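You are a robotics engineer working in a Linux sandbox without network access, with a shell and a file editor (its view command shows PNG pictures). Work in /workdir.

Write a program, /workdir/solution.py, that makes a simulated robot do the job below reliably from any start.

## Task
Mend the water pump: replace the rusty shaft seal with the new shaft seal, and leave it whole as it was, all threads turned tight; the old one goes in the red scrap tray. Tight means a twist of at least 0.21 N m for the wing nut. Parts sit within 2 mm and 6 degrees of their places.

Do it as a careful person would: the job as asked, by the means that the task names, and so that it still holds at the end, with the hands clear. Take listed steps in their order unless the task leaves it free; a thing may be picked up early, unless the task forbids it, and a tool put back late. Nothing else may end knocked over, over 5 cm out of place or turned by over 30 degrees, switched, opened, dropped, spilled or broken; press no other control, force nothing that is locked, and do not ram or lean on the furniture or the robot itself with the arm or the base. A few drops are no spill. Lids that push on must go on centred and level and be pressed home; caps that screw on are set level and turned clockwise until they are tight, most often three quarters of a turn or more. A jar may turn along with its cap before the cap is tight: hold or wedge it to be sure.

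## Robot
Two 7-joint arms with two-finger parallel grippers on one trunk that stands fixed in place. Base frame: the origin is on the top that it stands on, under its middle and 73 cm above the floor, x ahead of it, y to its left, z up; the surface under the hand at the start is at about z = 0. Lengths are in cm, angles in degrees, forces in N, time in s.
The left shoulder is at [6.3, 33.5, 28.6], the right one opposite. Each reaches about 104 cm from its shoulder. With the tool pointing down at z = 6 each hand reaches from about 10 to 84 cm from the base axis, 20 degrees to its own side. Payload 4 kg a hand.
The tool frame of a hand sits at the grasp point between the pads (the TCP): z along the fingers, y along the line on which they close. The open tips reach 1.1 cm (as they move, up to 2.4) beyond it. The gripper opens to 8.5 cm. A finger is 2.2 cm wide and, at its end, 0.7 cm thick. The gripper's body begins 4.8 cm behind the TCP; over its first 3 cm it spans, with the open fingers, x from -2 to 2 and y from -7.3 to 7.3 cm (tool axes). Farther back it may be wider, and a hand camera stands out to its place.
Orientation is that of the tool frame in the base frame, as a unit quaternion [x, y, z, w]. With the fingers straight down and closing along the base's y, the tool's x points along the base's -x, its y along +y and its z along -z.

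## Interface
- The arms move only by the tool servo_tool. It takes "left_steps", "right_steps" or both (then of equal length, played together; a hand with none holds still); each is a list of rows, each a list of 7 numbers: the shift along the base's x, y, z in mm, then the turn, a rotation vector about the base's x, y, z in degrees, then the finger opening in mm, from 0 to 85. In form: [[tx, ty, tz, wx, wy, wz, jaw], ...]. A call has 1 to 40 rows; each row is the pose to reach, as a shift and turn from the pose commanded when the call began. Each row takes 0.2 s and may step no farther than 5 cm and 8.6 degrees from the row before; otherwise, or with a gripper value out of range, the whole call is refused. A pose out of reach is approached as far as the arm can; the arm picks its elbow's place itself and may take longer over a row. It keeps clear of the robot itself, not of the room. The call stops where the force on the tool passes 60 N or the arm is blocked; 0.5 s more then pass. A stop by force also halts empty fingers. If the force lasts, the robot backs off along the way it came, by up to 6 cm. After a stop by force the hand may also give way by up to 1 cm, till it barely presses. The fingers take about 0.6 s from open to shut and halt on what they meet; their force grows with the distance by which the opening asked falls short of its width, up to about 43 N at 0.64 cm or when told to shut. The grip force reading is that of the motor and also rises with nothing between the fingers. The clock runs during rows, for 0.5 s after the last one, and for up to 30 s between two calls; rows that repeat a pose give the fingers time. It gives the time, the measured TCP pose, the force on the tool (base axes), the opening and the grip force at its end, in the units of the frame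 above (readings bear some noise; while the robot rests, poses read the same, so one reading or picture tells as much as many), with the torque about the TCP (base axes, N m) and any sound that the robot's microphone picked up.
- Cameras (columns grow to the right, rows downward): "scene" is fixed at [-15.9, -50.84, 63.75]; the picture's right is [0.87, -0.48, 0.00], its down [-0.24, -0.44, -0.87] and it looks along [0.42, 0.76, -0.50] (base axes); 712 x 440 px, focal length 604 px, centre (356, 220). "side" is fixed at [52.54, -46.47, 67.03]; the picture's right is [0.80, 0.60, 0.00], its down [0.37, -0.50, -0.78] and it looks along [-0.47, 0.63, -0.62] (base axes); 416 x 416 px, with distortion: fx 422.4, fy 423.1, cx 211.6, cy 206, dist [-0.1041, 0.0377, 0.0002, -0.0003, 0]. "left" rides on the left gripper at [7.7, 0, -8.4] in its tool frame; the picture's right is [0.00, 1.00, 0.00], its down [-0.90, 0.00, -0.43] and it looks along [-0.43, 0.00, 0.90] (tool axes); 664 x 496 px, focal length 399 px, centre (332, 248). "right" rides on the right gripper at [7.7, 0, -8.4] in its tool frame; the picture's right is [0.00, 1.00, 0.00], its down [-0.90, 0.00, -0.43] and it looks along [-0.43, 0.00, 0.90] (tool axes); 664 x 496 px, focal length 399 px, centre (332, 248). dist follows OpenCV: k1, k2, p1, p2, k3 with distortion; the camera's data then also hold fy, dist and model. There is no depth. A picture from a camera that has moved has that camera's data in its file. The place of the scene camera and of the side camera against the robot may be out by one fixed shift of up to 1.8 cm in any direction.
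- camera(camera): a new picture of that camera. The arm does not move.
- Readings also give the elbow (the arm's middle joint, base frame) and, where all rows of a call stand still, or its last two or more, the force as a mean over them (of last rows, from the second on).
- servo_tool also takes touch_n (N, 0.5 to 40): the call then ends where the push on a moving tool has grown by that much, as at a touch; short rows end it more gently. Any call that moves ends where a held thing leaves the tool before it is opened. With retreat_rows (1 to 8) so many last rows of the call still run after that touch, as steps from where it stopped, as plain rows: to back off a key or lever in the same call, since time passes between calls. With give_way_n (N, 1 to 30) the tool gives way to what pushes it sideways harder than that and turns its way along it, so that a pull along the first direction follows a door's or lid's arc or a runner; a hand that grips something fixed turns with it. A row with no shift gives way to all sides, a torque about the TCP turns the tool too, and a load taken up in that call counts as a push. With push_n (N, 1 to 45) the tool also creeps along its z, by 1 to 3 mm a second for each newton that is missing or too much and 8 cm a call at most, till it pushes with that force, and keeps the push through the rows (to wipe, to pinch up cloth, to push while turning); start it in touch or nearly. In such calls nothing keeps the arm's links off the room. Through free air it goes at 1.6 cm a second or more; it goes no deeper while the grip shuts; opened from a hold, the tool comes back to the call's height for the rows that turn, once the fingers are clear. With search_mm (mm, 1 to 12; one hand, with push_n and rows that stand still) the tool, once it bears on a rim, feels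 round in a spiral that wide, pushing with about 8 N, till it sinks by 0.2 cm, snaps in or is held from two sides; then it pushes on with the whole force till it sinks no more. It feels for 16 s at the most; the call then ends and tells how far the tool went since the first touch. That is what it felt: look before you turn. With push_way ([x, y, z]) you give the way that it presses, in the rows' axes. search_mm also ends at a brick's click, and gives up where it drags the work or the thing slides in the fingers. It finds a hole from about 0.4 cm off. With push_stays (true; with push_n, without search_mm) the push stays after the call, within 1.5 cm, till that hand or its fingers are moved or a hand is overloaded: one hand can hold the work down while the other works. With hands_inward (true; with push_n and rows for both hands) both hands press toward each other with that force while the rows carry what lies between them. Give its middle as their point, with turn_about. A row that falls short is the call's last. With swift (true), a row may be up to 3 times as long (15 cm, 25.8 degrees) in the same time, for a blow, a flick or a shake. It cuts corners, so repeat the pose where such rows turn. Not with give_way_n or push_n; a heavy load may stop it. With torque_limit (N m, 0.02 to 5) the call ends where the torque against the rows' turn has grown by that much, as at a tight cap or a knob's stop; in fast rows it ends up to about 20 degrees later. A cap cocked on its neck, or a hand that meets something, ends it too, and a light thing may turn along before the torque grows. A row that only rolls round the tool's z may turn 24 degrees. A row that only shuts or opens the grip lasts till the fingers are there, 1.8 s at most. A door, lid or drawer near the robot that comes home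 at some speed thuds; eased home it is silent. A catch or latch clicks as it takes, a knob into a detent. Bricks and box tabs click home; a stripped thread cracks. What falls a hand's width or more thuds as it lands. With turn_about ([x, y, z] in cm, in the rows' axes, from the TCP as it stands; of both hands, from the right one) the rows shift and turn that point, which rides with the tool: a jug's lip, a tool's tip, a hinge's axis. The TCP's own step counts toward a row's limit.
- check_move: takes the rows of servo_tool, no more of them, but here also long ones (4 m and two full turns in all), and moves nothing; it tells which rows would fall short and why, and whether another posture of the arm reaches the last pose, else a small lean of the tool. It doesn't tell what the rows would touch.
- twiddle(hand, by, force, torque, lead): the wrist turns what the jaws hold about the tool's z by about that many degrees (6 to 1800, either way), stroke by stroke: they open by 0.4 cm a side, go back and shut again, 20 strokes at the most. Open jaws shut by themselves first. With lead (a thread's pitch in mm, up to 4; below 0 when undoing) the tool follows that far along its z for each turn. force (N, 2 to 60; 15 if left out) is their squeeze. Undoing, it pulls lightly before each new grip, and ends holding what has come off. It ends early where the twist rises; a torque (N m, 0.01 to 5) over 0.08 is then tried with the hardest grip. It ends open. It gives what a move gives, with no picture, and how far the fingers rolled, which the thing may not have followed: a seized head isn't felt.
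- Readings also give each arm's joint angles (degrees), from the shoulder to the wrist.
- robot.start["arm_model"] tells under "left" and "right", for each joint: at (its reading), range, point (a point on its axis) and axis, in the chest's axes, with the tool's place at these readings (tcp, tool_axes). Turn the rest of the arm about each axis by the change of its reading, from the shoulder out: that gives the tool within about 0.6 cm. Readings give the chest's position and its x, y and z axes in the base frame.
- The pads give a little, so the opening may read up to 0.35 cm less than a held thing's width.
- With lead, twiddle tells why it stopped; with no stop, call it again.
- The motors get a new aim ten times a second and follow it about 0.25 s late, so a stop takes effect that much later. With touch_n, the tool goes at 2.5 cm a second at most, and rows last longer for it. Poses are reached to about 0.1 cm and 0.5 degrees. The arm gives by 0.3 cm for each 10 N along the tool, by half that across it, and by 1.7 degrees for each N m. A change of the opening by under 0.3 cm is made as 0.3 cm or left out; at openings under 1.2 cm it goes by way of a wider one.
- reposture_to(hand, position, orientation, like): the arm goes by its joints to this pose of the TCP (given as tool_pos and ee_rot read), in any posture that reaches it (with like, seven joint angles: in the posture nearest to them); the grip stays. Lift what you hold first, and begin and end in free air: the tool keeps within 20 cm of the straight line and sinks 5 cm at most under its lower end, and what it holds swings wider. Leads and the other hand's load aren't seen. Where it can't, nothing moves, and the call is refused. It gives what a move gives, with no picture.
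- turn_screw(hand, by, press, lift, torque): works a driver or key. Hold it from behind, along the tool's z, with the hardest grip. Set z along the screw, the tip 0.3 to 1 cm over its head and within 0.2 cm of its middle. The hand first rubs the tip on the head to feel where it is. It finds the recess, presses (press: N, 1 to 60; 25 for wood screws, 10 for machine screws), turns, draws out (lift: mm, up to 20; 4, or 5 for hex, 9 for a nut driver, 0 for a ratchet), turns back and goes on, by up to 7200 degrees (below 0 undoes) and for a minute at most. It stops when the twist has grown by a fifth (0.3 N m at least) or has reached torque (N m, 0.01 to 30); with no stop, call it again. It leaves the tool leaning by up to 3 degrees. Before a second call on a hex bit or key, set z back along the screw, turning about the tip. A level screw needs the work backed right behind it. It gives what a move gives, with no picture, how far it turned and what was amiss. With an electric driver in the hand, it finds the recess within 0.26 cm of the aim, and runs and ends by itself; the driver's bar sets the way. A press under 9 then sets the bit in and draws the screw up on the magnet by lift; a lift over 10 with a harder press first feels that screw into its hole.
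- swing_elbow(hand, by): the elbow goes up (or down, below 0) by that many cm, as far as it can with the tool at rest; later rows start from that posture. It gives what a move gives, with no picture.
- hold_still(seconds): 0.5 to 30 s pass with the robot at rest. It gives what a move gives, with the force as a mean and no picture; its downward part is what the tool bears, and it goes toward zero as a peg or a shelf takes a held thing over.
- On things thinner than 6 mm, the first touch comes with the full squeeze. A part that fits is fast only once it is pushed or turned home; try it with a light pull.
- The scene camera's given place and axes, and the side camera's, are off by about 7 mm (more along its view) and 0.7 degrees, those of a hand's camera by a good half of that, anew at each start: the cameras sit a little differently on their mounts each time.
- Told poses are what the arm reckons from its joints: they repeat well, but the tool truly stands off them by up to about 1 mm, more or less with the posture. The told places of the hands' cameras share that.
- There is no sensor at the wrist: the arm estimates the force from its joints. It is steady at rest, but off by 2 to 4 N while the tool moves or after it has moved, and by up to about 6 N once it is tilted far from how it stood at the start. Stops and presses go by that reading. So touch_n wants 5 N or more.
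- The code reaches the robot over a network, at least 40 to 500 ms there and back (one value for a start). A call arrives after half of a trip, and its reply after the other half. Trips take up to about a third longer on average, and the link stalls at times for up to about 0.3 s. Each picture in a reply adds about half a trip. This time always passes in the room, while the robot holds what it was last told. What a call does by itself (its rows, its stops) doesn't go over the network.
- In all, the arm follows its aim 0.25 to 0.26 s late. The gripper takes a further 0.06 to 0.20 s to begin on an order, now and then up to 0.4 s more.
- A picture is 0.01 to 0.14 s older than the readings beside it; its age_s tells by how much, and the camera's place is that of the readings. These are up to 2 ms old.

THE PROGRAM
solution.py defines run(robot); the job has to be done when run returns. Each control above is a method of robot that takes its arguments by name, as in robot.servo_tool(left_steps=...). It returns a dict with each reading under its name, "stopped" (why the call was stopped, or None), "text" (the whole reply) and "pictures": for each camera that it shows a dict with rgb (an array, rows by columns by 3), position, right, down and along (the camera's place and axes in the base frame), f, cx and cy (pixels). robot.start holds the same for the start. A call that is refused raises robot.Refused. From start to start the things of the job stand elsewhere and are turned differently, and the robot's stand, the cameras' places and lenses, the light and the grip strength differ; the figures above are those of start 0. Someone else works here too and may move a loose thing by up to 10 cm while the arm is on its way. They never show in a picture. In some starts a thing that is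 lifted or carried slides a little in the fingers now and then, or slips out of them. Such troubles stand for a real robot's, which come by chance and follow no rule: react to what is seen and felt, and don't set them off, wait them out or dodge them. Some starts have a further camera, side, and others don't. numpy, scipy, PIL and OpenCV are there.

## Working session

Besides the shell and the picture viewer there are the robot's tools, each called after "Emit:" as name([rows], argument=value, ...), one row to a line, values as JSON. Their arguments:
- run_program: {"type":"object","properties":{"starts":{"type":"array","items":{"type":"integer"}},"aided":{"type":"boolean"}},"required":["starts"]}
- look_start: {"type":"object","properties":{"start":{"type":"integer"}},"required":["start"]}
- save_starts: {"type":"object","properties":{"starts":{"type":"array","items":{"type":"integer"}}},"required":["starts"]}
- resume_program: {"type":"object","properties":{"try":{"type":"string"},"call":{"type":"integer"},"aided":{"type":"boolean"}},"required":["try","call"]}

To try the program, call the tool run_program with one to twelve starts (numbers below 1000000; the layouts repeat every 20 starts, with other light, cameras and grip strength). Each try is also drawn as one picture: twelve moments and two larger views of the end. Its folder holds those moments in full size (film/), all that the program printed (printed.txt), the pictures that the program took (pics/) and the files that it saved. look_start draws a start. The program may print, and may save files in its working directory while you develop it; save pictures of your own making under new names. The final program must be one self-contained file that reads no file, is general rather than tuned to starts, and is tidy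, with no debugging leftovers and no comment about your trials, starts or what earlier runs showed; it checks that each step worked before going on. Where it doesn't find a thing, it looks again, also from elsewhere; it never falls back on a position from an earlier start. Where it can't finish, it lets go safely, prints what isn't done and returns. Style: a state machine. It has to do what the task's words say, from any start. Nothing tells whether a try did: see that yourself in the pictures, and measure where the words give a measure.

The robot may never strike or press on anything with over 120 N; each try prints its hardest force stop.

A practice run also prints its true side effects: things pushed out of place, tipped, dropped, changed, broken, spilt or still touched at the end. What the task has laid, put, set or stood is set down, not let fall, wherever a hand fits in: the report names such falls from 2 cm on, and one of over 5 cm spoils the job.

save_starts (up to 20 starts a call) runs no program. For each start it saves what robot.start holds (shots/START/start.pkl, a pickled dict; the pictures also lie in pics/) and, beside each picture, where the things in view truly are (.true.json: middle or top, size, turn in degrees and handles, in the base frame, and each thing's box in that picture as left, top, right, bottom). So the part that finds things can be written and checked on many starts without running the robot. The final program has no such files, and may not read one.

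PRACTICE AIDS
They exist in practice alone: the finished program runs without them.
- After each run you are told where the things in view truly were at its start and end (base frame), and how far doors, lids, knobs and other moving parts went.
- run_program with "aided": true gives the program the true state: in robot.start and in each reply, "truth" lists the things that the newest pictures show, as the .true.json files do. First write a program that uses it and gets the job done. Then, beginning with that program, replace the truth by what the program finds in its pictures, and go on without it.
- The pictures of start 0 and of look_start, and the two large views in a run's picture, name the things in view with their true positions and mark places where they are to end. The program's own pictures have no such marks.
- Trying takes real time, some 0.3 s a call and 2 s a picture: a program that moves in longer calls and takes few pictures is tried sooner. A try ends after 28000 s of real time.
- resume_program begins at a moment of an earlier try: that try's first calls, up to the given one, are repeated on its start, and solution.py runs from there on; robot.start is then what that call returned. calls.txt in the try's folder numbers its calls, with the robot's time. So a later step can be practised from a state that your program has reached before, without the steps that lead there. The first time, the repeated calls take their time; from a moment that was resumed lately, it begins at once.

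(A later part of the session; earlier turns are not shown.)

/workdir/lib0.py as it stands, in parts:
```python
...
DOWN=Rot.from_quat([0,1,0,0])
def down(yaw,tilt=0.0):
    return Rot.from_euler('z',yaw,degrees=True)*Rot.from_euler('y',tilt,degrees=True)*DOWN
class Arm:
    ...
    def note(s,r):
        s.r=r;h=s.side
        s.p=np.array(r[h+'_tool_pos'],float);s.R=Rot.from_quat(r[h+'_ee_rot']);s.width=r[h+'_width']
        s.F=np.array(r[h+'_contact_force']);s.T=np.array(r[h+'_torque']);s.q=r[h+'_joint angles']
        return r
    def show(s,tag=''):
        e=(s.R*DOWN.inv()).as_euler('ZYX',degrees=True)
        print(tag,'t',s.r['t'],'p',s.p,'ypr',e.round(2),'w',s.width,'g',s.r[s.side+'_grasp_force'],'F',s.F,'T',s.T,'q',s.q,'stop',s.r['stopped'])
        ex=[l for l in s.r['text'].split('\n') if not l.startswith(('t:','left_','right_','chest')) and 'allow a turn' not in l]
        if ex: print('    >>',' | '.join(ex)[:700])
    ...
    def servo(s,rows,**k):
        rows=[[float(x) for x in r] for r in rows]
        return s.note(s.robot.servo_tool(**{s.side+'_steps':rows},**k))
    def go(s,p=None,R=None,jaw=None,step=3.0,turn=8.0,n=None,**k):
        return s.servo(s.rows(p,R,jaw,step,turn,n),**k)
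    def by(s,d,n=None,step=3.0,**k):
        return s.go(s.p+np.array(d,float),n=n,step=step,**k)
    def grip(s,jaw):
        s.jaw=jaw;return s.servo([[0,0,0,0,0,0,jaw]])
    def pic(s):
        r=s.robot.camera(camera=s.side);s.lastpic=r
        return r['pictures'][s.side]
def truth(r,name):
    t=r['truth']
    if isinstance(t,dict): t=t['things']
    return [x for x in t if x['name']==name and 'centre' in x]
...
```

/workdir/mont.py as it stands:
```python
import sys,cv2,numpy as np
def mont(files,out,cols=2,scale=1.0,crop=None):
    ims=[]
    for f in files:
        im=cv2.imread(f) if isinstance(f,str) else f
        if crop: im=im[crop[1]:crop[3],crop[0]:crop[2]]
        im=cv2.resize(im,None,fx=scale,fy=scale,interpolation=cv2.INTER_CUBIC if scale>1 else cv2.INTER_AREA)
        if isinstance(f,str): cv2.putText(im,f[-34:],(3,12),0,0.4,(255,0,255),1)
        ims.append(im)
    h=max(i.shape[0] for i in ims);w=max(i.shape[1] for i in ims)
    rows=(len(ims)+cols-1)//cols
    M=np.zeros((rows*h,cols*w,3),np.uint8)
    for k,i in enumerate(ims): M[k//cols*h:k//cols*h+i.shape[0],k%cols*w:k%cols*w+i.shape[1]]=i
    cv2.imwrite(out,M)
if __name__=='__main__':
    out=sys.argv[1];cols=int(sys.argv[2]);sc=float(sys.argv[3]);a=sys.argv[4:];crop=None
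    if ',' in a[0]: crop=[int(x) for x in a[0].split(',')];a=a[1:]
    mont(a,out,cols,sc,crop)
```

```bash
cd /workdir && d=$(ls -d runs/* | tail -1); grep -v '^\.\.\.' $d/printed.txt | head -44; ls $d/pics/*right.png | head -30 | xargs -n1 basename | xargs
```

```text
 t 5.4 p [ 23.99 -12.57  24.01] ypr [-90.08  -0.08  -0.24] w 4.05 g 0.1 F [-0.4  1.1 -0.4] T [ 0.17 -0.11  0.05] q [34.4, 0.5, -14.0, 119.4, 0.1, 60.3, 41.5] stop None
    [([24.0, -1.4, 15.0], -90.0, 0, [14.1, 16.0]), ([24.0, -12.6, 15.0], -90.0, 0, [14.1, 16.0])]
 t 7.5 p [ 23.99 -12.56  17.02] ypr [-90.     0.08   0.41] w 4.05 g 0.1 F [0.3 0.3 0.1] T [ 0.13 -0.09 -0.03] q [35.4, 7.4, -14.6, 128.2, 3.0, 44.3, 37.9] stop None
    [([24.0, -1.4, 15.0], -90.0, 0, [14.1, 16.0]), ([24.0, -12.6, 15.0], -90.0, 0, [14.1, 16.0])]
grip t 9.1 p [ 24.   -12.58  17.05] ypr [-90.08   0.16   0.49] w 1.48 g 42.7 F [1.1 0.2 0.1] T [ 0.12 -0.09 -0.07] q [35.4, 7.3, -14.6, 128.3, 3.1, 44.3, 37.9] stop None
    [([24.0, -1.4, 15.0], -90.0, 0, [14.1, 16.0]), ([24.0, -12.6, 15.0], -90.0, 0, [14.1, 16.0])]
tw t 70.5 p [ 23.95 -12.7   17.25] ypr [90.   -0.73 -0.41] w 2.28 g 0.1 F [ 0.2  1.4 -0.7] T [ 0.   -0.05 -0.17] q [-9.7, 54.1, -104.7, 127.4, 53.7, 78.5, 151.0] stop None
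    >> fingers rolled: -720.0 | strokes: 5
    [([24.0, -1.4, 15.0], -90.0, 0, [14.1, 16.0]), ([24.0, -12.6, 15.1], 112.0, 0, [14.2, 16.1])]
tw t 137.3 p [ 24.05 -12.62  17.6 ] ypr [-4.93 -0.33  0.24] w 0.55 g 43.1 F [0.9 0.6 0.1] T [ 0.23 -0.04 -0.29] q [-14.8, 31.5, -87.3, 126.5, 38.3, 58.0, 80.5] stop the grip shut on nothing
    >> fingers rolled: -505.0 | strokes: 4 | stopped: the grip shut on nothing
    [([24.0, -1.4, 15.0], -90.0, 0, [14.1, 16.0]), ([24.0, -12.6, 15.1], -3.0, 0, [14.1, 16.0])]
 t 145.1 p [24.02 -1.38 23.96] ypr [-180.      0.     -0.57] w 4.01 g 0.0 F [-1.   1.8  0.6] T [-0.09 -0.29 -0.04] q [28.3, 15.5, -39.3, 105.7, 10.8, 62.1, -71.6] stop None
    [([24.0, -1.4, 15.0], -90.0, 0, [14.1, 16.0]), ([24.0, -12.6, 15.1], -3.0, 0, [14.1, 16.0])]
 t 147.1 p [23.96 -1.37 16.94] ypr [-179.77    0.11    0.23] w 4.01 g 0.1 F [0.2 1.5 0.3] T [ 0.04 -0.04  0.03] q [31.8, 22.3, -37.5, 112.6, 17.6, 50.9, -78.4] stop None
    [([24.0, -1.4, 15.0], -90.0, 0, [14.1, 16.0]), ([24.0, -12.6, 15.1], -3.0, 0, [14.1, 16.0])]
grip t 148.7 p [23.97 -1.39 17.13] ypr [-179.77    0.23    0.23] w 3.19 g 42.6 F [0.9 1.8 2.5] T [-0.1   0.04 -0.07] q [31.7, 22.1, -37.6, 112.5, 17.5, 51.1, -78.3] stop None
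    [([24.0, -1.4, 15.0], -90.0, 0, [14.1, 16.0]), ([24.0, -12.6, 15.1], -3.0, 0, [14.1, 16.0])]
tw t 209.5 p [23.95 -1.4  17.35] ypr [ 0.12 -1.03 -0.23] w 4.71 g 0.0 F [2.  2.1 0.2] T [-0.13  0.23 -0.13] q [15.0, 33.2, -67.0, 112.2, 37.1, 59.4, 80.9] stop None
    >> fingers rolled: -720.0 | strokes: 5
    [([24.0, -1.4, 15.2], -91.0, 0, [14.3, 16.2]), ([24.0, -12.6, 15.1], -3.0, 0, [14.1, 16.0])]
tw t 283.0 p [23.93 -1.46 17.58] ypr [ 0.56 -1.61  1.25] w 4.71 g 0.1 F [ 2.4  1.1 -0.3] T [ 0.1   0.31 -0.12] q [16.9, 28.1, -60.8, 113.5, 31.9, 54.6, 87.1] stop None
    >> fingers rolled: -720.0 | strokes: 6
    [([24.0, -1.4, 15.4], -91.0, 0, [14.5, 16.4]), ([24.0, -12.6, 15.1], -3.0, 0, [14.1, 16.0])]
000_right.png 004_right.png 006_right.png 008_right.png 011_right.png 014_right.png 019_right.png 021_right.png 023_right.png 026_right.png 029_right.png
```

```bash
cd /workdir && cat >> lib0.py <<'E'
SH={'left':np.array([6.3,33.5]),'right':np.array([6.3,-33.5])}
def wind(side,p,yaw):
    d=np.array(p[:2])-SH[side];az=np.degrees(np.arctan2(d[1],d[0]))
    return az+(yaw-az)%360-(360 if side=='right' else 0)
def fly(a,p,yaw,tilt=0,jaw=None,step=3.5):
    if jaw is not None:a.jaw=jaw
    p=np.array(p,float)
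    e=(a.R*DOWN.inv()).as_euler('ZYX',degrees=True)
    d=a.p[:2]-SH[a.side];az=np.degrees(np.arctan2(d[1],d[0]))
    g=az+(a.q[6]-180 if a.side=='right' else 180-a.q[6])
    y0=g+(e[0]-g+180)%360-180;y1=wind(a.side,p,yaw)
    n=int(max(1,np.ceil(np.linalg.norm(p-a.p)/step),np.ceil(np.hypot(y1-y0,tilt-e[1])/7.8)))
    W=[(a.p+(p-a.p)*k/n,down(y0+(y1-y0)*k/n,e[1]+(tilt-e[1])*k/n)) for k in range(1,n+1)]
    for i in range(0,n,22):
        a.servo([[*((q-a.p)*10),*(R*a.R.inv()).as_rotvec(degrees=True),a.jaw] for q,R in W[i:i+22]])
def view(a,target,dist,yaw,tilt=0):
    R=down(yaw,tilt)
    c=np.array(target)-R.apply([-0.43,0,0.903])*dist
    fly(a,c-R.apply([7.7,0,-8.4]),yaw,tilt)
LOG=[]
def snap(a,tag):
    p=a.pic();LOG.append(dict(tag=tag,side=a.side,pic=p,p=a.p,quat=a.R.as_quat(),q=a.q,width=a.width,truth=a.lastpic.get('truth')))
    return p
def done():
    pickle.dump(LOG,open('log.pkl','wb'));print('\n'*2000)
E
cat > e3.py <<'E'
def run(robot):
    a=Arm(robot,'right');l=Arm(robot,'left')
    P=np.mean([x['centre'] for x in truth(robot.start,'wing nut')],0)
    fly(l,[26,14,47],0,15);l.show();fly(a,[28,-19,47],0,15);a.show()
    snap(l,'survey');snap(a,'survey')
    fly(a,[28,-60,40],-90);a.show()
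    for yaw in [0,90,180,265]:
        view(l,P,18,yaw);l.show(yaw);snap(l,'cal')
    fly(l,[28,20,40],180);fly(l,[28,60,40],90);l.show()
    for yaw in [0,-90,-180,-270]:
        view(a,P,18,yaw);a.show(yaw);snap(a,'cal')
    done()
E
cat lib0.py e3.py > solution.py
```

```text
(no output)
```

Emit:
run_program(starts=[3,6,7,12,15,16], aided=true)

```text
start 3: the program ran to its end; ended at 38 s after 23 calls; force stops 0; side effects: none; picture: runs/005_start3/film.png
truly, at the start (base frame, cm): new shaft seal middle [23.5, -17.7, 0.8], turned 120.0 degrees; brass impeller middle [29.0, -2.0, 13.2], turned -90.0 degrees; pump cover middle [27.8, -2.0, 13.4], turned -90.0 degrees; wing nut middle [29.0, 3.6, 15.0], turned -90.0 degrees; wing nut middle [29.0, -7.6, 15.0], turned -90.0 degrees; red scrap tray top [23.9, 20.6, 0.4], turned -81.0 degrees; leaflet middle [56.3, -1.5, 13.3], turned -78.0 degrees
truly, at the end (base frame, cm): new shaft seal middle [23.5, -17.7, 0.8], turned 120.0 degrees; brass impeller middle [29.0, -2.0, 13.2], turned -90.0 degrees; pump cover middle [27.8, -2.0, 13.4], turned -90.0 degrees; wing nut middle [29.0, 3.6, 15.0], turned -90.0 degrees; wing nut middle [29.0, -7.6, 15.0], turned -90.0 degrees; red scrap tray top [23.9, 20.6, 0.4], turned -81.0 degrees; leaflet middle [56.3, -1.5, 13.3], turned -78.0 degrees; red scrap tray middle [23.9, 20.6, 1.5], turned -81.0 degrees
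02 -1.95 22.83] ypr [-90.    -0.08   0.24] w 8.53 g 0.0 F [2.4 0.4 0.3] T [-0.07  0.09 -0.16] q [-76.5, -43.3, -89.2, 102.3, -43.7, 81.5, 85.6] stop None
-180 t 34.8 p [29.06 -2.04 22.87] ypr [179.89   0.23   0.11] w 8.53 g 0.1 F [0.8 0.9 0.9] T [-0.13 -0.18 -0.02] q [-79.3, -59.8, -71.3, 102.4, -56.0, 99.1, 9.5] stop None
-270 t 37.8 p [29.01 -2.02 22.86] ypr [90.08  0.   -0.16] w 8.53 g 0.1 F [ 0.6  0.2 -0.7] T [-0.12 -0.21 -0.01] q [-79.8, -61.3, -69.7, 102.5, -57.0, 101.0, -79.1] stop None

start 6: the program ran to its end; ended at 50 s after 25 calls; force stops 0; side effects: none; picture: runs/005_start6/film.png
truly, at the start (base frame, cm): new shaft seal middle [14.9, -25.6, 0.8], turned 119.0 degrees; pump cover middle [17.8, -17.0, 13.4], turned -90.0 degrees; wing nut middle [19.0, -11.4, 15.0], turned -90.0 degrees; wing nut middle [19.0, -22.6, 15.0], turned -90.0 degrees; red scrap tray top [16.7, 3.0, 0.4], turned 17.0 degrees; leaflet middle [42.1, -19.8, 13.3], turned -72.0 degrees
truly, at the end (base frame, cm): new shaft seal middle [14.9, -25.6, 0.8], turned 119.0 degrees; brass impeller middle [19.0, -17.0, 13.2], turned -90.0 degrees; pump cover middle [17.8, -17.0, 13.4], turned -90.0 degrees; wing nut middle [19.0, -11.4, 15.0], turned -90.0 degrees; wing nut middle [19.0, -22.6, 15.0], turned -90.0 degrees; red scrap tray top [16.7, 3.0, 0.4], turned 17.0 degrees; leaflet middle [42.1, -19.8, 13.3], turned -72.0 degrees; red scrap tray middle [16.7, 3.0, 1.5], turned 17.0 degrees
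-16.93  22.81] ypr [-89.6   -0.08  -0.08] w 8.53 g 0.0 F [ 0.2 -0.7 -0.3] T [ 0.18  0.03 -0.14] q [48.7, -8.4, -1.7, 129.9, -0.4, 58.5, 40.1] stop None
-180 t 46.6 p [ 19.09 -17.01  22.88] ypr [179.77  -0.11   0.11] w 8.53 g 0.1 F [2.  0.9 0.1] T [-0.04  0.29 -0.17] q [35.5, -8.2, -12.7, 129.4, -2.1, 58.8, -47.1] stop None
-270 t 49.7 p [ 19.   -17.04  22.76] ypr [90.16  0.08 -0.24] w 8.53 g 0.0 F [-0.1  1.7  0. ] T [-0.07  0.02 -0.22] q [25.9, -8.7, -21.2, 129.6, -3.3, 58.4, -135.0] stop None

start 7: the program ran to its end; ended at 51 s after 25 calls; force stops 0; side effects: none; picture: runs/005_start7/film.png
truly, at the start (base frame, cm): new shaft seal middle [4.0, -16.1, 0.8], turned 170.0 degrees; pump cover middle [17.8, -17.0, 13.4], turned -90.0 degrees; wing nut middle [19.0, -11.4, 15.0], turned -90.0 degrees; wing nut middle [19.0, -22.6, 15.0], turned -90.0 degrees; red scrap tray top [14.3, 13.0, 0.4], turned -112.0 degrees; leaflet middle [45.6, -19.4, 13.3], turned -78.0 degrees
truly, at the end (base frame, cm): new shaft seal middle [4.0, -16.1, 0.8], turned 170.0 degrees; brass impeller middle [19.0, -17.0, 13.2], turned -90.0 degrees; pump cover middle [17.8, -17.0, 13.4], turned -90.0 degrees; wing nut middle [19.0, -11.4, 15.0], turned -90.0 degrees; wing nut middle [19.0, -22.6, 15.0], turned -90.0 degrees; red scrap tray top [14.3, 13.0, 0.4], turned -112.0 degrees; leaflet middle [45.6, -19.4, 13.3], turned -78.0 degrees; red scrap tray middle [14.3, 13.0, 1.5], turned -112.0 degrees
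.91  22.91] ypr [-89.68   0.     0.  ] w 8.52 g 0.0 F [0.  0.  0.2] T [-0.01  0.11 -0.04] q [26.2, -8.6, -20.8, 129.2, -3.6, 59.0, 45.3] stop None
-180 t 47.5 p [ 18.99 -17.02  22.82] ypr [179.77  -0.23  -0.11] w 8.52 g 0.1 F [ 2.   0.9 -0.3] T [ 0.01  0.32 -0.01] q [12.3, -9.3, -31.7, 129.1, -5.9, 59.0, -40.9] stop None
-270 t 50.9 p [ 18.95 -17.03  22.85] ypr [90.    0.24  0.24] w 8.52 g 0.0 F [ 0.2 -0.1  0.7] T [-0.02  0.11  0.13] q [-9.1, -12.3, -48.0, 128.6, -10.4, 60.3, -123.0] stop None

start 12: the program ran to its end; ended at 55 s after 25 calls; force stops 0; side effects: none; picture: runs/005_start12/film.png
truly, at the start (base frame, cm): new shaft seal middle [33.1, -28.4, 0.8], turned -3.0 degrees; pump cover middle [22.8, -17.0, 13.4], turned -90.0 degrees; wing nut middle [24.0, -11.4, 15.0], turned -90.0 degrees; wing nut middle [24.0, -22.6, 15.0], turned -90.0 degrees; red scrap tray top [23.8, 4.1, 0.4], turned -169.0 degrees; leaflet middle [51.8, -24.6, 13.3], turned -101.0 degrees
truly, at the end (base frame, cm): new shaft seal middle [33.1, -28.4, 0.8], turned -3.0 degrees; brass impeller middle [24.0, -17.0, 13.2], turned -90.0 degrees; pump cover middle [22.8, -17.0, 13.4], turned -90.0 degrees; wing nut middle [24.0, -11.4, 15.0], turned -90.0 degrees; wing nut middle [24.0, -22.6, 15.0], turned -90.0 degrees; red scrap tray top [23.8, 4.1, 0.4], turned -169.0 degrees; red scrap tray middle [23.8, 4.1, 1.5], turned -169.0 degrees; leaflet middle [51.8, -24.6, 13.3], turned -101.0 degrees
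4.11 -17.04  22.8 ] ypr [-89.84   0.08   0.41] w 8.51 g 0.1 F [ 0.4 -0.4  1.2] T [-0.06  0.12 -0.16] q [92.1, -7.0, 46.5, 127.0, 6.3, 57.7, 41.1] stop None
-180 t 51.3 p [ 24.   -17.02  22.88] ypr [179.77  -0.    -0.23] w 8.51 g 0.0 F [ 1.4 -0.5 -0.4] T [ 0.01  0.12 -0.04] q [79.5, -5.6, 35.6, 126.7, 3.7, 57.8, -46.2] stop None
-270 t 54.7 p [ 24.   -17.06  22.85] ypr [90.   -0.08  0.08] w 8.51 g 0.1 F [0.7 0.2 1.4] T [-0.16  0.01  0.01] q [72.2, -4.8, 29.2, 126.5, 2.6, 57.8, -134.5] stop None

start 15: the program ran to its end; ended at 57 s after 25 calls; force stops 0; side effects: none; picture: runs/005_start15/film.png
truly, at the start (base frame, cm): new shaft seal middle [29.5, -29.5, 0.8], turned -38.0 degrees; brass impeller middle [29.0, -17.0, 13.2], turned -90.0 degrees; pump cover middle [27.8, -17.0, 13.4], turned -90.0 degrees; wing nut middle [29.0, -11.4, 15.0], turned -90.0 degrees; wing nut middle [29.0, -22.6, 15.0], turned -90.0 degrees; red scrap tray top [23.3, 8.6, 0.4], turned -69.0 degrees; leaflet middle [53.8, -7.4, 13.3], turned -97.0 degrees
truly, at the end (base frame, cm): new shaft seal middle [29.5, -29.5, 0.8], turned -38.0 degrees; brass impeller middle [29.0, -17.0, 13.2], turned -90.0 degrees; pump cover middle [27.8, -17.0, 13.4], turned -90.0 degrees; wing nut middle [29.0, -11.4, 15.0], turned -90.0 degrees; wing nut middle [29.0, -22.6, 15.0], turned -90.0 degrees; red scrap tray top [23.3, 8.6, 0.4], turned -69.0 degrees; leaflet middle [53.8, -7.4, 13.3], turned -97.0 degrees; red scrap tray middle [23.3, 8.6, 1.5], turned -69.0 degrees; small former block middle [24.0, 81.5, 0.8], turned -90.0 degrees
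03 -16.94  22.85] ypr [-90.     0.16   0.49] w 8.51 g 0.1 F [0.1 1.1 0.1] T [-0.21  0.15  0.1 ] q [128.7, -5.6, 91.2, 122.3, 6.9, 57.3, 48.7] stop None
-180 t 52.4 p [ 29.05 -17.    22.82] ypr [179.77  -0.    -0.23] w 8.51 g 0.1 F [ 1.4  0.3 -1.2] T [-0.09  0.36  0.01] q [139.3, -1.8, 106.4, 122.0, 1.9, 57.4, -34.0] stop None
-270 t 56.3 p [ 29.02 -17.07  22.84] ypr [90.16 -0.08  0.08] w 8.51 g 0.1 F [ 1.2 -0.6  0.1] T [0.09 0.32 0.08] q [144.9, -1.2, 112.9, 122.0, 1.3, 57.5, -122.5] stop None

start 16: the program ran to its end; ended at 47 s after 23 calls; force stops 0; side effects: none; picture: runs/005_start16/film.png
truly, at the start (base frame, cm): new shaft seal middle [37.9, -6.4, 0.8], turned -130.0 degrees; brass impeller middle [29.0, -12.0, 13.2], turned -90.0 degrees; pump cover middle [27.8, -12.0, 13.4], turned -90.0 degrees; wing nut middle [29.0, -6.4, 15.0], turned -90.0 degrees; wing nut middle [29.0, -17.6, 15.0], turned -90.0 degrees; red scrap tray top [30.3, 10.4, 0.4], turned -68.0 degrees; leaflet middle [56.9, -18.5, 13.3], turned -96.0 degrees; red scrap tray middle [30.3, 10.4, 1.5], turned -68.0 degrees
truly, at the end (base frame, cm): new shaft seal middle [37.9, -6.4, 0.8], turned -130.0 degrees; brass impeller middle [29.0, -12.0, 13.2], turned -90.0 degrees; pump cover middle [27.8, -12.0, 13.4], turned -90.0 degrees; wing nut middle [29.0, -6.4, 15.0], turned -90.0 degrees; wing nut middle [29.0, -17.6, 15.0], turned -90.0 degrees; red scrap tray top [30.3, 10.4, 0.4], turned -68.0 degrees; leaflet middle [56.9, -18.5, 13.3], turned -96.0 degrees; red scrap tray middle [30.3, 10.4, 1.5], turned -68.0 degrees
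.88] ypr [-90.16  -0.24  -0.08] w 8.51 g 0.1 F [-2.4  0.6 -1.4] T [-0.08 -0.4   0.04] q [160.6, -12.0, 112.0, 117.1, 13.0, 59.3, 34.9] stop None
-180 t 42.6 p [ 29.04 -12.    22.86] ypr [180.    -0.11   0.11] w 8.51 g 0.1 F [-1.9  1.4 -1.2] T [-0.22 -0.09  0.19] q [159.7, -12.2, 110.8, 117.2, 13.3, 59.2, -55.5] stop None
-270 t 46.4 p [ 29.01 -12.05  22.82] ypr [90.32  0.08 -0.08] w 8.51 g 0.0 F [-1.4  0.   0.2] T [-0.08 -0.08  0.06] q [160.8, -11.2, 112.8, 117.5, 12.2, 58.8, -143.8] stop None
```

```bash
cd /workdir; ls -l --time-style=full-iso runs/*/printed.txt;  d=$(ls -d runs/* | tail -1); ls $d; grep . runs/*_start6/printed.txt
```

```text
-rw-r--r-- 1 agent agent 5191 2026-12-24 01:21:10.064034225 +0000 runs/002_start0/printed.txt
-rw-r--r-- 1 agent agent 6921 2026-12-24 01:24:51.452024283 +0000 runs/003_start0/printed.txt
-rw-r--r-- 1 agent agent 5899 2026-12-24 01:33:50.320000083 +0000 runs/004_start0/printed.txt
-rw-r--r-- 1 agent agent 4029 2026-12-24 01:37:04.263991373 +0000 runs/005_start12/printed.txt
-rw-r--r-- 1 agent agent 4024 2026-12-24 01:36:38.183992545 +0000 runs/005_start15/printed.txt
-rw-r--r-- 1 agent agent 4046 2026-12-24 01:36:28.975992958 +0000 runs/005_start16/printed.txt
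-rw-r--r-- 1 agent agent 3999 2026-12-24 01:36:49.395992041 +0000 runs/005_start3/printed.txt
-rw-r--r-- 1 agent agent 4025 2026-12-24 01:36:36.703992611 +0000 runs/005_start6/printed.txt
-rw-r--r-- 1 agent agent 4039 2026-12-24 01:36:36.579992617 +0000 runs/005_start7/printed.txt
calls.txt
film
film.png
log.pkl
pics
printed.txt
solution.py
 t 2.3 p [25.92 14.03 47.01] ypr [ 0.09 14.93 -0.22] w 8.53 g 0.0 F [0.4 0.1 0.9] T [ 0.05 -0.14  0.04] q [24.6, 4.3, -10.4, 74.1, -8.6, 113.6, 142.2] stop None
 t 13.5 p [ 27.99 -19.05  46.96] ypr [ 0.13 15.06  0.13] w 8.53 g 0.1 F [-0.3  0.4 -1.6] T [ 0.23  0.11 -0.19] q [61.1, 2.6, 39.4, 76.5, -7.9, 115.3, 155.9] stop None
 t 16.6 p [ 28.   -60.01  39.96] ypr [-90.16   0.32  -0.32] w 8.53 g 0.2 F [0.4 0.3 0.3] T [ 0.12  0.16 -0.19] q [61.4, -14.5, 96.5, 85.9, 14.4, 92.8, 125.6] stop None
0 t 19.7 p [ 19.03 -17.07  22.82] ypr [-0.34  0.23  0.23] w 8.53 g 0.0 F [-1.5  1.5  1.2] T [-0.19 -0.15  0.09] q [64.1, 33.5, -19.2, 77.1, 10.9, 71.5, 96.4] stop None
90 t 22.7 p [ 19.03 -17.    22.86] ypr [90.49 -0.24  0.08] w 8.53 g 0.2 F [0.8 0.3 0.4] T [ 0.09 -0.04 -0.03] q [76.7, 31.8, 2.4, 77.8, -1.4, 70.7, 15.4] stop None
180 t 25.8 p [ 19.01 -17.03  22.87] ypr [179.89  -0.    -0.23] w 8.53 g 0.1 F [0.3 0.8 0.9] T [-0.05  0.03  0.08] q [90.2, 32.8, 25.3, 78.5, -14.0, 71.9, -64.0] stop None
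265 t 28.6 p [ 18.98 -16.93  22.86] ypr [-94.78   0.33   0.15] w 8.53 g 0.0 F [-0.8  1.8  0.2] T [-0.06 -0.09 -0.1 ] q [101.4, 36.5, 46.1, 79.2, -26.0, 75.2, -139.7] stop None
 t 35.4 p [27.91 59.95 40.  ] ypr [90.    0.    0.16] w 8.53 g 0.1 F [0.2 1.8 0.6] T [-0.21 -0.19 -0.12] q [78.7, -49.9, 57.0, 86.1, 46.3, 117.4, 81.8] stop None
0 t 39.7 p [ 19.08 -17.    22.95] ypr [-0.46 -0.23  0.23] w 8.53 g 0.0 F [ 0.1  0.8 -1. ] T [ 0.13  0.09 -0.26] q [61.7, -9.2, 9.6, 130.2, 1.8, 58.6, 126.4] stop None
-90 t 43.5 p [ 18.87 -16.93  22.81] ypr [-89.6   -0.08  -0.08] w 8.53 g 0.0 F [ 0.2 -0.7 -0.3] T [ 0.18  0.03 -0.14] q [48.7, -8.4, -1.7, 129.9, -0.4, 58.5, 40.1] stop None
-180 t 46.6 p [ 19.09 -17.01  22.88] ypr [179.77  -0.11   0.11] w 8.53 g 0.1 F [2.  0.9 0.1] T [-0.04  0.29 -0.17] q [35.5, -8.2, -12.7, 129.4, -2.1, 58.8, -47.1] stop None
-270 t 49.7 p [ 19.   -17.04  22.76] ypr [90.16  0.08 -0.24] w 8.53 g 0.0 F [-0.1  1.7  0. ] T [-0.07  0.02 -0.22] q [25.9, -8.7, -21.2, 129.6, -3.3, 58.4, -135.0] stop None
```

```bash
cd /workdir && python3 -c "
from mont import *
import pickle
from scipy.spatial.transform import Rotation as Rot
np.set_printoptions(suppress=True,precision=3)
ims=[]
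for s in [3,6,7,12,15,16]:
    L=pickle.load(open(f'runs/005_start{s}/log.pkl','rb'))
    ims+=[e['pic']['rgb'][:,:,::-1] for e in L if e['tag']=='survey']
    if s in (3,6):
      for e in L:
        R=Rot.from_quat(e['quat']);p=e['pic']
        print(e['side'],R.inv().apply(p['position']-e['p']),R.inv().apply(p['along']),R.inv().apply(p['right']),p['f'],p['cx'],p['cy'],p['rgb'].shape,p.get('dist'))
mont(ims,'v/a.png',4,0.7)
for s in range(20):
    d=pickle.load(open(f'shots/{s}/start.pkl','rb'))
    for h in ['left']:
        p=d['pictures'][h];R=Rot.from_quat(d[h+'_ee_rot'])
        print(s,R.inv().apply(p['position']-d[h+'_tool_pos']),R.inv().apply(p['along']),p['f'],p['rgb'].shape,p.get('dist'),d['arm_model'][h]['point'][0])
"
```

```text
left [ 7.772 -0.096 -8.422] [-0.428  0.004  0.904] [ 0.002  1.    -0.004] 398.8 332.0 248.0 (496, 664, 3) None
right [ 7.562 -0.136 -8.406] [-0.429 -0.002  0.903] [-0.001  1.     0.001] 398.8 332.0 248.0 (496, 664, 3) None
left [ 7.761  0.012 -8.404] [-0.431 -0.002  0.902] [0.    1.    0.003] 398.8 332.0 248.0 (496, 664, 3) None
left [ 7.669  0.119 -8.45 ] [-0.429 -0.002  0.903] [-0.001  1.     0.001] 398.8 332.0 248.0 (496, 664, 3) None
left [ 7.576  0.013 -8.45 ] [-0.429  0.001  0.903] [-0.     1.    -0.002] 398.8 332.0 248.0 (496, 664, 3) None
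left [ 7.68  -0.089 -8.432] [-0.431  0.002  0.902] [ 0.002  1.    -0.001] 398.8 332.0 248.0 (496, 664, 3) None
right [ 7.587 -0.132 -8.395] [-0.432 -0.     0.902] [-0.001  1.    -0.   ] 398.8 332.0 248.0 (496, 664, 3) None
right [ 7.568  0.106 -8.4  ] [-0.431 -0.     0.902] [0.001 1.    0.001] 398.8 332.0 248.0 (496, 664, 3) None
right [ 7.794  0.131 -8.379] [-0.431  0.001  0.902] [ 0.     1.    -0.001] 398.8 332.0 248.0 (496, 664, 3) None
right [ 7.82  -0.113 -8.41 ] [-0.43   0.001  0.903] [ 0.001  1.    -0.   ] 398.8 332.0 248.0 (496, 664, 3) None
left [ 7.632  0.046 -8.439] [-0.429  0.002  0.903] [ 0.     1.    -0.002] 398.8 332.0 248.0 (496, 664, 3) None
right [ 7.8    0.032 -8.36 ] [-0.431 -0.002  0.902] [-0.003  1.     0.001] 398.8 332.0 248.0 (496, 664, 3) None
left [ 7.674  0.108 -8.419] [-0.431 -0.     0.902] [0.001 1.    0.001] 398.8 332.0 248.0 (496, 664, 3) None
left [ 7.595 -0.023 -8.452] [-0.429  0.001  0.903] [-0.     1.    -0.001] 398.8 332.0 248.0 (496, 664, 3) None
left [ 7.7   -0.139 -8.41 ] [-0.431  0.001  0.902] [-0.001  1.    -0.002] 398.8 332.0 248.0 (496, 664, 3) None
left [ 7.794  0.006 -8.415] [-0.432  0.001  0.902] [ 0.     1.    -0.001] 398.8 332.0 248.0 (496, 664, 3) None
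right [ 7.836 -0.039 -8.412] [-0.429  0.     0.903] [ 0.  1. -0.] 398.8 332.0 248.0 (496, 664, 3) None
right [ 7.609 -0.128 -8.431] [-0.429 -0.     0.903] [-0.  1.  0.] 398.8 332.0 248.0 (496, 664, 3) None
right [ 7.553  0.047 -8.415] [-0.43   0.001  0.903] [ 0.     1.    -0.001] 398.8 332.0 248.0 (496, 664, 3) None
right [ 7.741  0.156 -8.4  ] [-0.429 -0.     0.903] [0.    1.    0.001] 398.8 332.0 248.0 (496, 664, 3) None
0 [ 7.71  0.04 -8.42] [-0.43   0.001  0.903] 398.8 (496, 664, 3) None [6.0, 33.0, -12.83]
1 [ 7.693  0.083 -8.466] [-0.427  0.002  0.904] 398.8 (496, 664, 3) None [6.0, 33.0, -12.83]
2 [ 7.72  -0.078 -8.43 ] [-0.429 -0.002  0.903] 398.8 (496, 664, 3) None [6.0, 33.0, -12.83]
3 [ 7.79   0.016 -8.41 ] [-0.431 -0.001  0.902] 398.8 (496, 664, 3) None [6.0, 33.0, -12.83]
4 [ 7.65 -0.08 -8.44] [-0.429  0.     0.903] 398.8 (496, 664, 3) None [6.0, 33.0, -12.83]
5 [ 7.69  -0.097 -8.44 ] [-0.431  0.001  0.902] 398.8 (496, 664, 3) None [6.0, 33.0, -12.83]
6 [ 7.67  0.11 -8.43] [-0.43  -0.     0.903] 398.8 (496, 664, 3) None [6.0, 33.0, -12.83]
7 [ 7.6  0.  -8.4] [-0.432  0.001  0.902] 398.8 (496, 664, 3) None [6.0, 33.0, -12.83]
8 [ 7.563 -0.03  -8.425] [-0.429  0.001  0.903] 398.8 (496, 664, 3) None [6.0, 33.0, -12.83]
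9 [ 7.667 -0.053 -8.445] [-0.43  -0.     0.903] 398.8 (496, 664, 3) None [6.0, 33.0, -12.83]
10 [ 7.64  0.01 -8.43] [-0.43  -0.002  0.903] 398.8 (496, 664, 3) None [6.0, 33.0, -12.83]
11 [ 7.58 -0.01 -8.43] [-0.431 -0.     0.902] 398.8 (496, 664, 3) None [6.0, 33.0, -12.83]
12 [ 7.75  0.03 -8.45] [-0.429 -0.     0.903] 398.8 (496, 664, 3) None [6.0, 33.0, -12.83]
13 [ 7.767 -0.096 -8.434] [-0.432  0.001  0.902] 398.8 (496, 664, 3) None [6.0, 33.0, -12.83]
14 [ 7.75  -0.033 -8.37 ] [-0.43  -0.     0.903] 398.8 (496, 664, 3) None [6.0, 33.0, -12.83]
15 [ 7.65  0.05 -8.44] [-0.43  -0.001  0.903] 398.8 (496, 664, 3) None [6.0, 33.0, -12.83]
16 [ 7.62   0.075 -8.44 ] [-0.43  -0.     0.903] 398.8 (496, 664, 3) None [6.0, 33.0, -12.83]
17 [ 7.68 -0.08 -8.42] [-0.431  0.     0.902] 398.8 (496, 664, 3) None [6.0, 33.0, -12.83]
18 [ 7.67 -0.06 -8.42] [-0.428 -0.001  0.904] 398.8 (496, 664, 3) None [6.0, 33.0, -12.83]
19 [ 7.773 -0.056 -8.456] [-0.429  0.001  0.903] 398.8 (496, 664, 3) None [6.0, 33.0, -12.83]
```

View /workdir/v/a.png

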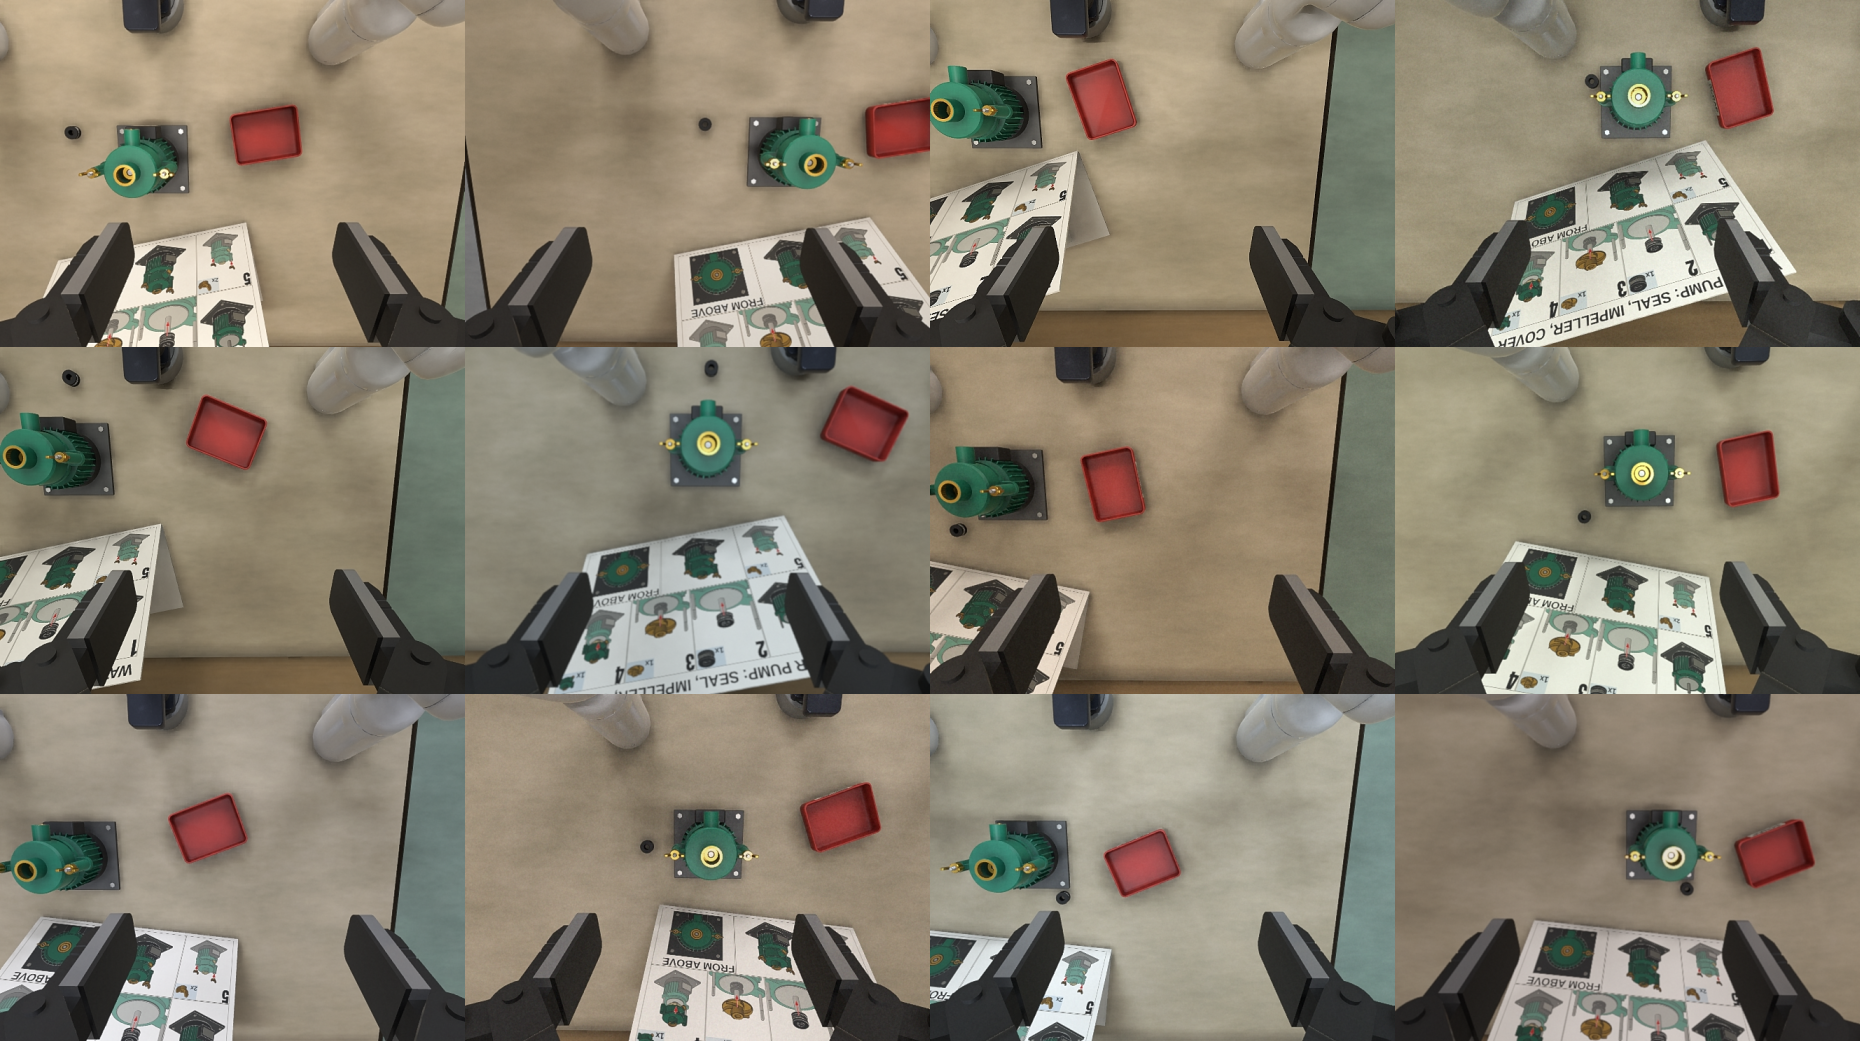

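```bash
cd /workdir && cat >> lib0.py <<'E'
def posture(side,p,yaw,tilt=0):
    w=np.array(p,float)-down(yaw,tilt).apply([0,0,30.95])
    d=w[:2]-SH[side];az=np.degrees(np.arctan2(d[1],d[0]));r=np.hypot(*d);h=w[2]-28.6
    D=np.hypot(r,h);A,B=42.1,31.4
    q4=np.arccos(np.clip((D*D-A*A-B*B)/(2*A*B),-1,1))
    q2=np.degrees(np.arctan2(r,h)-np.arctan2(B*np.sin(q4),A+B*np.cos(q4)));q4=np.degrees(q4)
    s=1 if side=='right' else -1
    return [float(x) for x in [s*az,q2,0,q4,0,180-q2-q4,(s*(yaw-az))%360-180]]
def repo(a,p,yaw,tilt=0):
    return a.note(a.robot.reposture_to(hand=a.side,position=[float(x) for x in p],orientation=[float(x) for x in down(yaw,tilt).as_quat()],like=posture(a.side,p,yaw,tilt)))
def tr(a,name):
    snap(a,name);print('   ',[(x['centre'],x['yaw'],x['tilt'],x['foot_top_z']) for x in truth(a.lastpic,name)])
E
cat > e2.py <<'E'
def run(robot):
    r=Arm(robot,'right');a=Arm(robot,'left')
    v={42.8:0,51.2:1,49.4:2,44.9:3}[truth(robot.start,'leaflet')[0]['centre'][0]]
    repo(r,[25,-65,42],120);r.show('park');print(posture('right',r.p,120))
    N=np.array([24,-12.6,0])
    repo(a,N+[0,0,26],0);a.show();print(posture('left',a.p,0))
    if v<2:
        c=0.75;n=[12,16][v]
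        def off(t):
            u=np.array([np.cos(t),np.sin(t)]);lo,hi=0,5
            for _ in range(30):
                m=(lo+hi)/2
                if np.linalg.norm(np.maximum(abs(u*m)-[1.1,0.7],0))<c: lo=m
                else: hi=m
            return np.r_[u*m,0]
        a.grip(0);a.go(N+off(0)+[0,0,19],down(0));a.go(N+off(0)+[0,0,17.6],down(0),step=.5);a.show();tr(a,'wing nut')
        a.by([0,0,3]);a.go(N+[0,0,19],down(0),jaw=42);a.go(N+[0,0,17.1],down(0));a.grip(0)
        a.servo([[0,0,0,0,0,10*i,0] for i in range(1,19)]);a.show('turned');a.grip(42);a.by([0,0,3]);a.grip(0)
        a.go(N+off(0)+[0,0,19],down(180));a.go(N+off(0)+[0,0,17.6],down(180),step=.5);a.show();tr(a,'wing nut')
        for k in range(5):
            a.servo([[*((off(2*np.pi*i/n)-off(0))[:2]*10),i/n,0,0,0,0] for i in range(1,2*n+1)]);a.show();tr(a,'wing nut')
    else:
        a.go(N+[0,0,17.1],down(0),step=1.5,jaw=42);a.show()
        for st,kw in ([(10,{}),(12,{}),(12,{}),(22.5,{}),(22.5,{}),(22.5,{})] if v==2 else [(15,{}),(15,{}),(22.5,dict(swift=True)),(45,dict(swift=True))]):
            n=int(180/st)
            try:
                a.grip(0);a.show('grip')
                a.servo([[0,0,.5*i/n,0,0,st*i,0] for i in range(1,n+1)],**kw);a.show('turned %s'%st)
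                a.grip(42);a.show('open')
                a.servo([[0,0,0,0,0,-st*i,42] for i in range(1,n+1)],**kw);a.show('back');tr(a,'wing nut')
            except robot.Refused as e: print(e)
    done()
E
cat lib0.py e2.py > solution.py
```

```text
(no output)
```

Emit:
run_program(starts=[0,1,4,8], aided=true)

```text
start 0: the program ran to its end; ended at 60 s after 27 calls; force stops 0; side effects: pu nut1 is still touched; picture: runs/006_start0/film.png
truly, at the start (base frame, cm): new shaft seal middle [28.1, 5.7, 0.8], turned -69.0 degrees; brass impeller middle [24.0, -7.0, 13.2], turned -90.0 degrees; pump cover middle [22.8, -7.0, 13.4], turned -90.0 degrees; wing nut middle [24.0, -1.4, 15.0], turned -90.0 degrees; wing nut middle [24.0, -12.6, 15.0], turned -90.0 degrees; red scrap tray top [23.8, 16.3, 0.4], turned 98.0 degrees; leaflet middle [42.8, 6.3, 13.3], turned -91.0 degrees; red scrap tray middle [23.8, 16.3, 1.5], turned 98.0 degrees
truly, at the end (base frame, cm): new shaft seal middle [28.1, 5.7, 0.8], turned -69.0 degrees; brass impeller middle [24.0, -7.0, 13.2], turned -90.0 degrees; pump cover middle [22.8, -7.0, 13.4], turned -90.0 degrees; wing nut middle [24.0, -1.4, 15.0], turned -90.0 degrees; wing nut middle [24.0, -12.6, 15.6], turned 31.0 degrees; red scrap tray top [23.8, 16.3, 0.4], turned 98.0 degrees; leaflet middle [42.8, 6.3, 13.3], turned -91.0 degrees; red scrap tray middle [23.8, 16.3, 1.5], turned 98.0 degrees
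88    0.11    0.46] w 0.0 g 34.8 F [-5.3 -4.3 -1.7] T [-0.1  -0.45  0.27] q [95.2, 37.3, 47.9, 88.6, -29.5, 66.9, -41.7] stop None
    [([24.0, -1.4, 15.0], -90.0, 0, [14.1, 16.0]), ([24.0, -12.6, 15.5], 33.0, 0, [14.5, 16.4])]
 t 59.6 p [ 25.66 -12.78  18.58] ypr [-179.88    0.11    0.46] w 0.0 g 34.5 F [-3.  -5.  -0.3] T [-0.05 -0.57  0.13] q [95.1, 37.2, 47.8, 88.3, -29.2, 67.1, -41.9] stop None
    [([24.0, -1.4, 15.0], -90.0, 0, [14.1, 16.0]), ([24.0, -12.6, 15.6], 31.0, 0, [14.6, 16.5])]

start 1: the program ran to its end; ended at 66 s after 27 calls; force stops 0; side effects: none; picture: runs/006_start1/film.png
truly, at the start (base frame, cm): new shaft seal middle [31.9, 9.5, 0.8], turned 110.0 degrees; brass impeller middle [24.0, -7.0, 13.2], turned -90.0 degrees; pump cover middle [22.8, -7.0, 13.4], turned -90.0 degrees; wing nut middle [24.0, -1.4, 15.0], turned -90.0 degrees; wing nut middle [24.0, -12.6, 15.0], turned -90.0 degrees; red scrap tray top [14.5, 11.7, 0.4], turned -68.0 degrees; leaflet middle [51.2, -13.9, 13.3], turned -84.0 degrees
truly, at the end (base frame, cm): new shaft seal middle [31.9, 9.5, 0.8], turned 110.0 degrees; brass impeller middle [24.0, -7.0, 13.2], turned -90.0 degrees; pump cover middle [22.8, -7.0, 13.4], turned -90.0 degrees; wing nut middle [24.0, -1.4, 15.0], turned -90.0 degrees; wing nut middle [24.0, -12.6, 15.7], turned -131.0 degrees; red scrap tray top [14.5, 11.7, 0.4], turned -68.0 degrees; leaflet middle [51.2, -13.9, 13.3], turned -84.0 degrees; red scrap tray middle [14.5, 11.7, 1.5], turned -68.0 degrees
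     0.      0.57] w 0.0 g 29.5 F [ 1.4 -4.5 -1.7] T [-0.07  0.24 -0.05] q [94.9, 37.5, 48.0, 88.3, -29.8, 67.1, -41.2] stop None
    [([24.0, -1.4, 15.0], -90.0, 0, [14.1, 16.0]), ([24.0, -12.6, 15.6], -146.0, 0, [14.7, 16.6])]
 t 65.7 p [ 25.82 -12.63  18.68] ypr [180.    -0.11   0.34] w 0.0 g 29.8 F [-0.6 -0.9 -2.4] T [ 0.11 -0.12 -0.03] q [94.8, 37.2, 47.9, 88.1, -29.3, 67.6, -41.5] stop None
    [([24.0, -1.4, 15.0], -90.0, 0, [14.1, 16.0]), ([24.0, -12.6, 15.7], -131.0, 0, [14.7, 16.6])]

start 4: the program ran to its end; ended at 68 s after 33 calls; force stops 0; side effects: none; picture: runs/006_start4/film.png
truly, at the start (base frame, cm): new shaft seal middle [30.5, 4.0, 0.8], turned 51.0 degrees; brass impeller middle [24.0, -7.0, 13.2], turned -90.0 degrees; pump cover middle [22.8, -7.0, 13.4], turned -90.0 degrees; wing nut middle [24.0, -1.4, 15.0], turned -90.0 degrees; wing nut middle [24.0, -12.6, 15.0], turned -90.0 degrees; red scrap tray top [15.0, 10.2, 0.4], turned -150.0 degrees; leaflet middle [49.4, -10.0, 13.3], turned -83.0 degrees
truly, at the end (base frame, cm): new shaft seal middle [30.5, 4.0, 0.8], turned 51.0 degrees; brass impeller middle [24.0, -7.0, 13.2], turned -90.0 degrees; pump cover middle [22.8, -7.0, 13.4], turned -90.0 degrees; wing nut middle [24.0, -1.4, 15.0], turned -90.0 degrees; wing nut middle [24.0, -12.6, 15.3], turned -89.0 degrees; red scrap tray top [15.0, 10.2, 0.4], turned -150.0 degrees; leaflet middle [49.4, -10.0, 13.3], turned -83.0 degrees; red scrap tray middle [15.0, 10.2, 1.5], turned -150.0 degrees
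4, 47.9, 72.4, 91.3, -47.1, 76.0, -28.6] stop None
open t 65.3 p [ 23.94 -12.61  17.45] ypr [-179.31   -0.      0.34] w 4.24 g 0.1 F [-0.6  0.8 -0.7] T [-0.13 -0.02 -0.06] q [107.5, 47.8, 72.3, 91.3, -47.0, 75.8, -29.1] stop None
back t 68.3 p [ 24.08 -12.61  17.44] ypr [-0.34 -0.   -0.23] w 4.24 g 0.0 F [-0.9 -0.4  1.1] T [ 0.09  0.04 -0.03] q [33.6, 48.3, -65.2, 87.8, 45.1, 73.1, 75.4] stop None
    [([24.0, -1.4, 15.0], -90.0, 0, [14.1, 16.0]), ([24.0, -12.6, 15.3], -89.0, 0, [14.4, 16.3])]

start 8: the program ran to its end; ended at 44 s after 20 calls; force stops 0; side effects: pu nut1 is still touched; picture: runs/006_start8/film.png
truly, at the start (base frame, cm): new shaft seal middle [27.0, 6.3, 0.8], turned -72.0 degrees; brass impeller middle [24.0, -7.0, 13.2], turned -90.0 degrees; pump cover middle [22.8, -7.0, 13.4], turned -90.0 degrees; wing nut middle [24.0, -1.4, 15.0], turned -90.0 degrees; wing nut middle [24.0, -12.6, 15.0], turned -90.0 degrees; red scrap tray top [12.5, 16.3, 0.4], turned 63.0 degrees; leaflet middle [44.9, 5.1, 13.3], turned -84.0 degrees
truly, at the end (base frame, cm): new shaft seal middle [27.0, 6.3, 0.8], turned -72.0 degrees; brass impeller middle [24.0, -7.0, 13.2], turned -90.0 degrees; pump cover middle [22.8, -7.0, 13.4], turned -90.0 degrees; wing nut middle [24.0, -1.4, 15.0], turned -90.0 degrees; wing nut middle [24.0, -12.6, 15.2], turned 91.0 degrees; red scrap tray top [12.5, 16.3, 0.4], turned 63.0 degrees; leaflet middle [44.9, 5.1, 13.3], turned -84.0 degrees; red scrap tray middle [12.5, 16.3, 1.5], turned 63.0 degrees
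4] stop None
back t 41.2 p [ 24.05 -12.6   17.28] ypr [ 0.23  0.   -0.23] w 4.2 g 0.0 F [-0.5  0.9  0.1] T [-0.05  0.1  -0.02] q [33.8, 48.1, -64.5, 88.0, 44.8, 72.5, 75.0] stop None
    [([24.0, -1.4, 15.0], -90.0, 0, [14.1, 16.0]), ([24.0, -12.6, 15.2], 91.0, 0, [14.2, 16.1])]
grip t 43.4 p [ 24.03 -12.59  17.28] ypr [ 0.46  0.   -0.11] w 3.16 g 42.6 F [0.1 1.8 1.1] T [-0.08  0.19  0.02] q [33.9, 48.0, -64.4, 88.0, 44.6, 72.6, 74.9] stop None
row 1 steps farther than a row can; nothing moved
```

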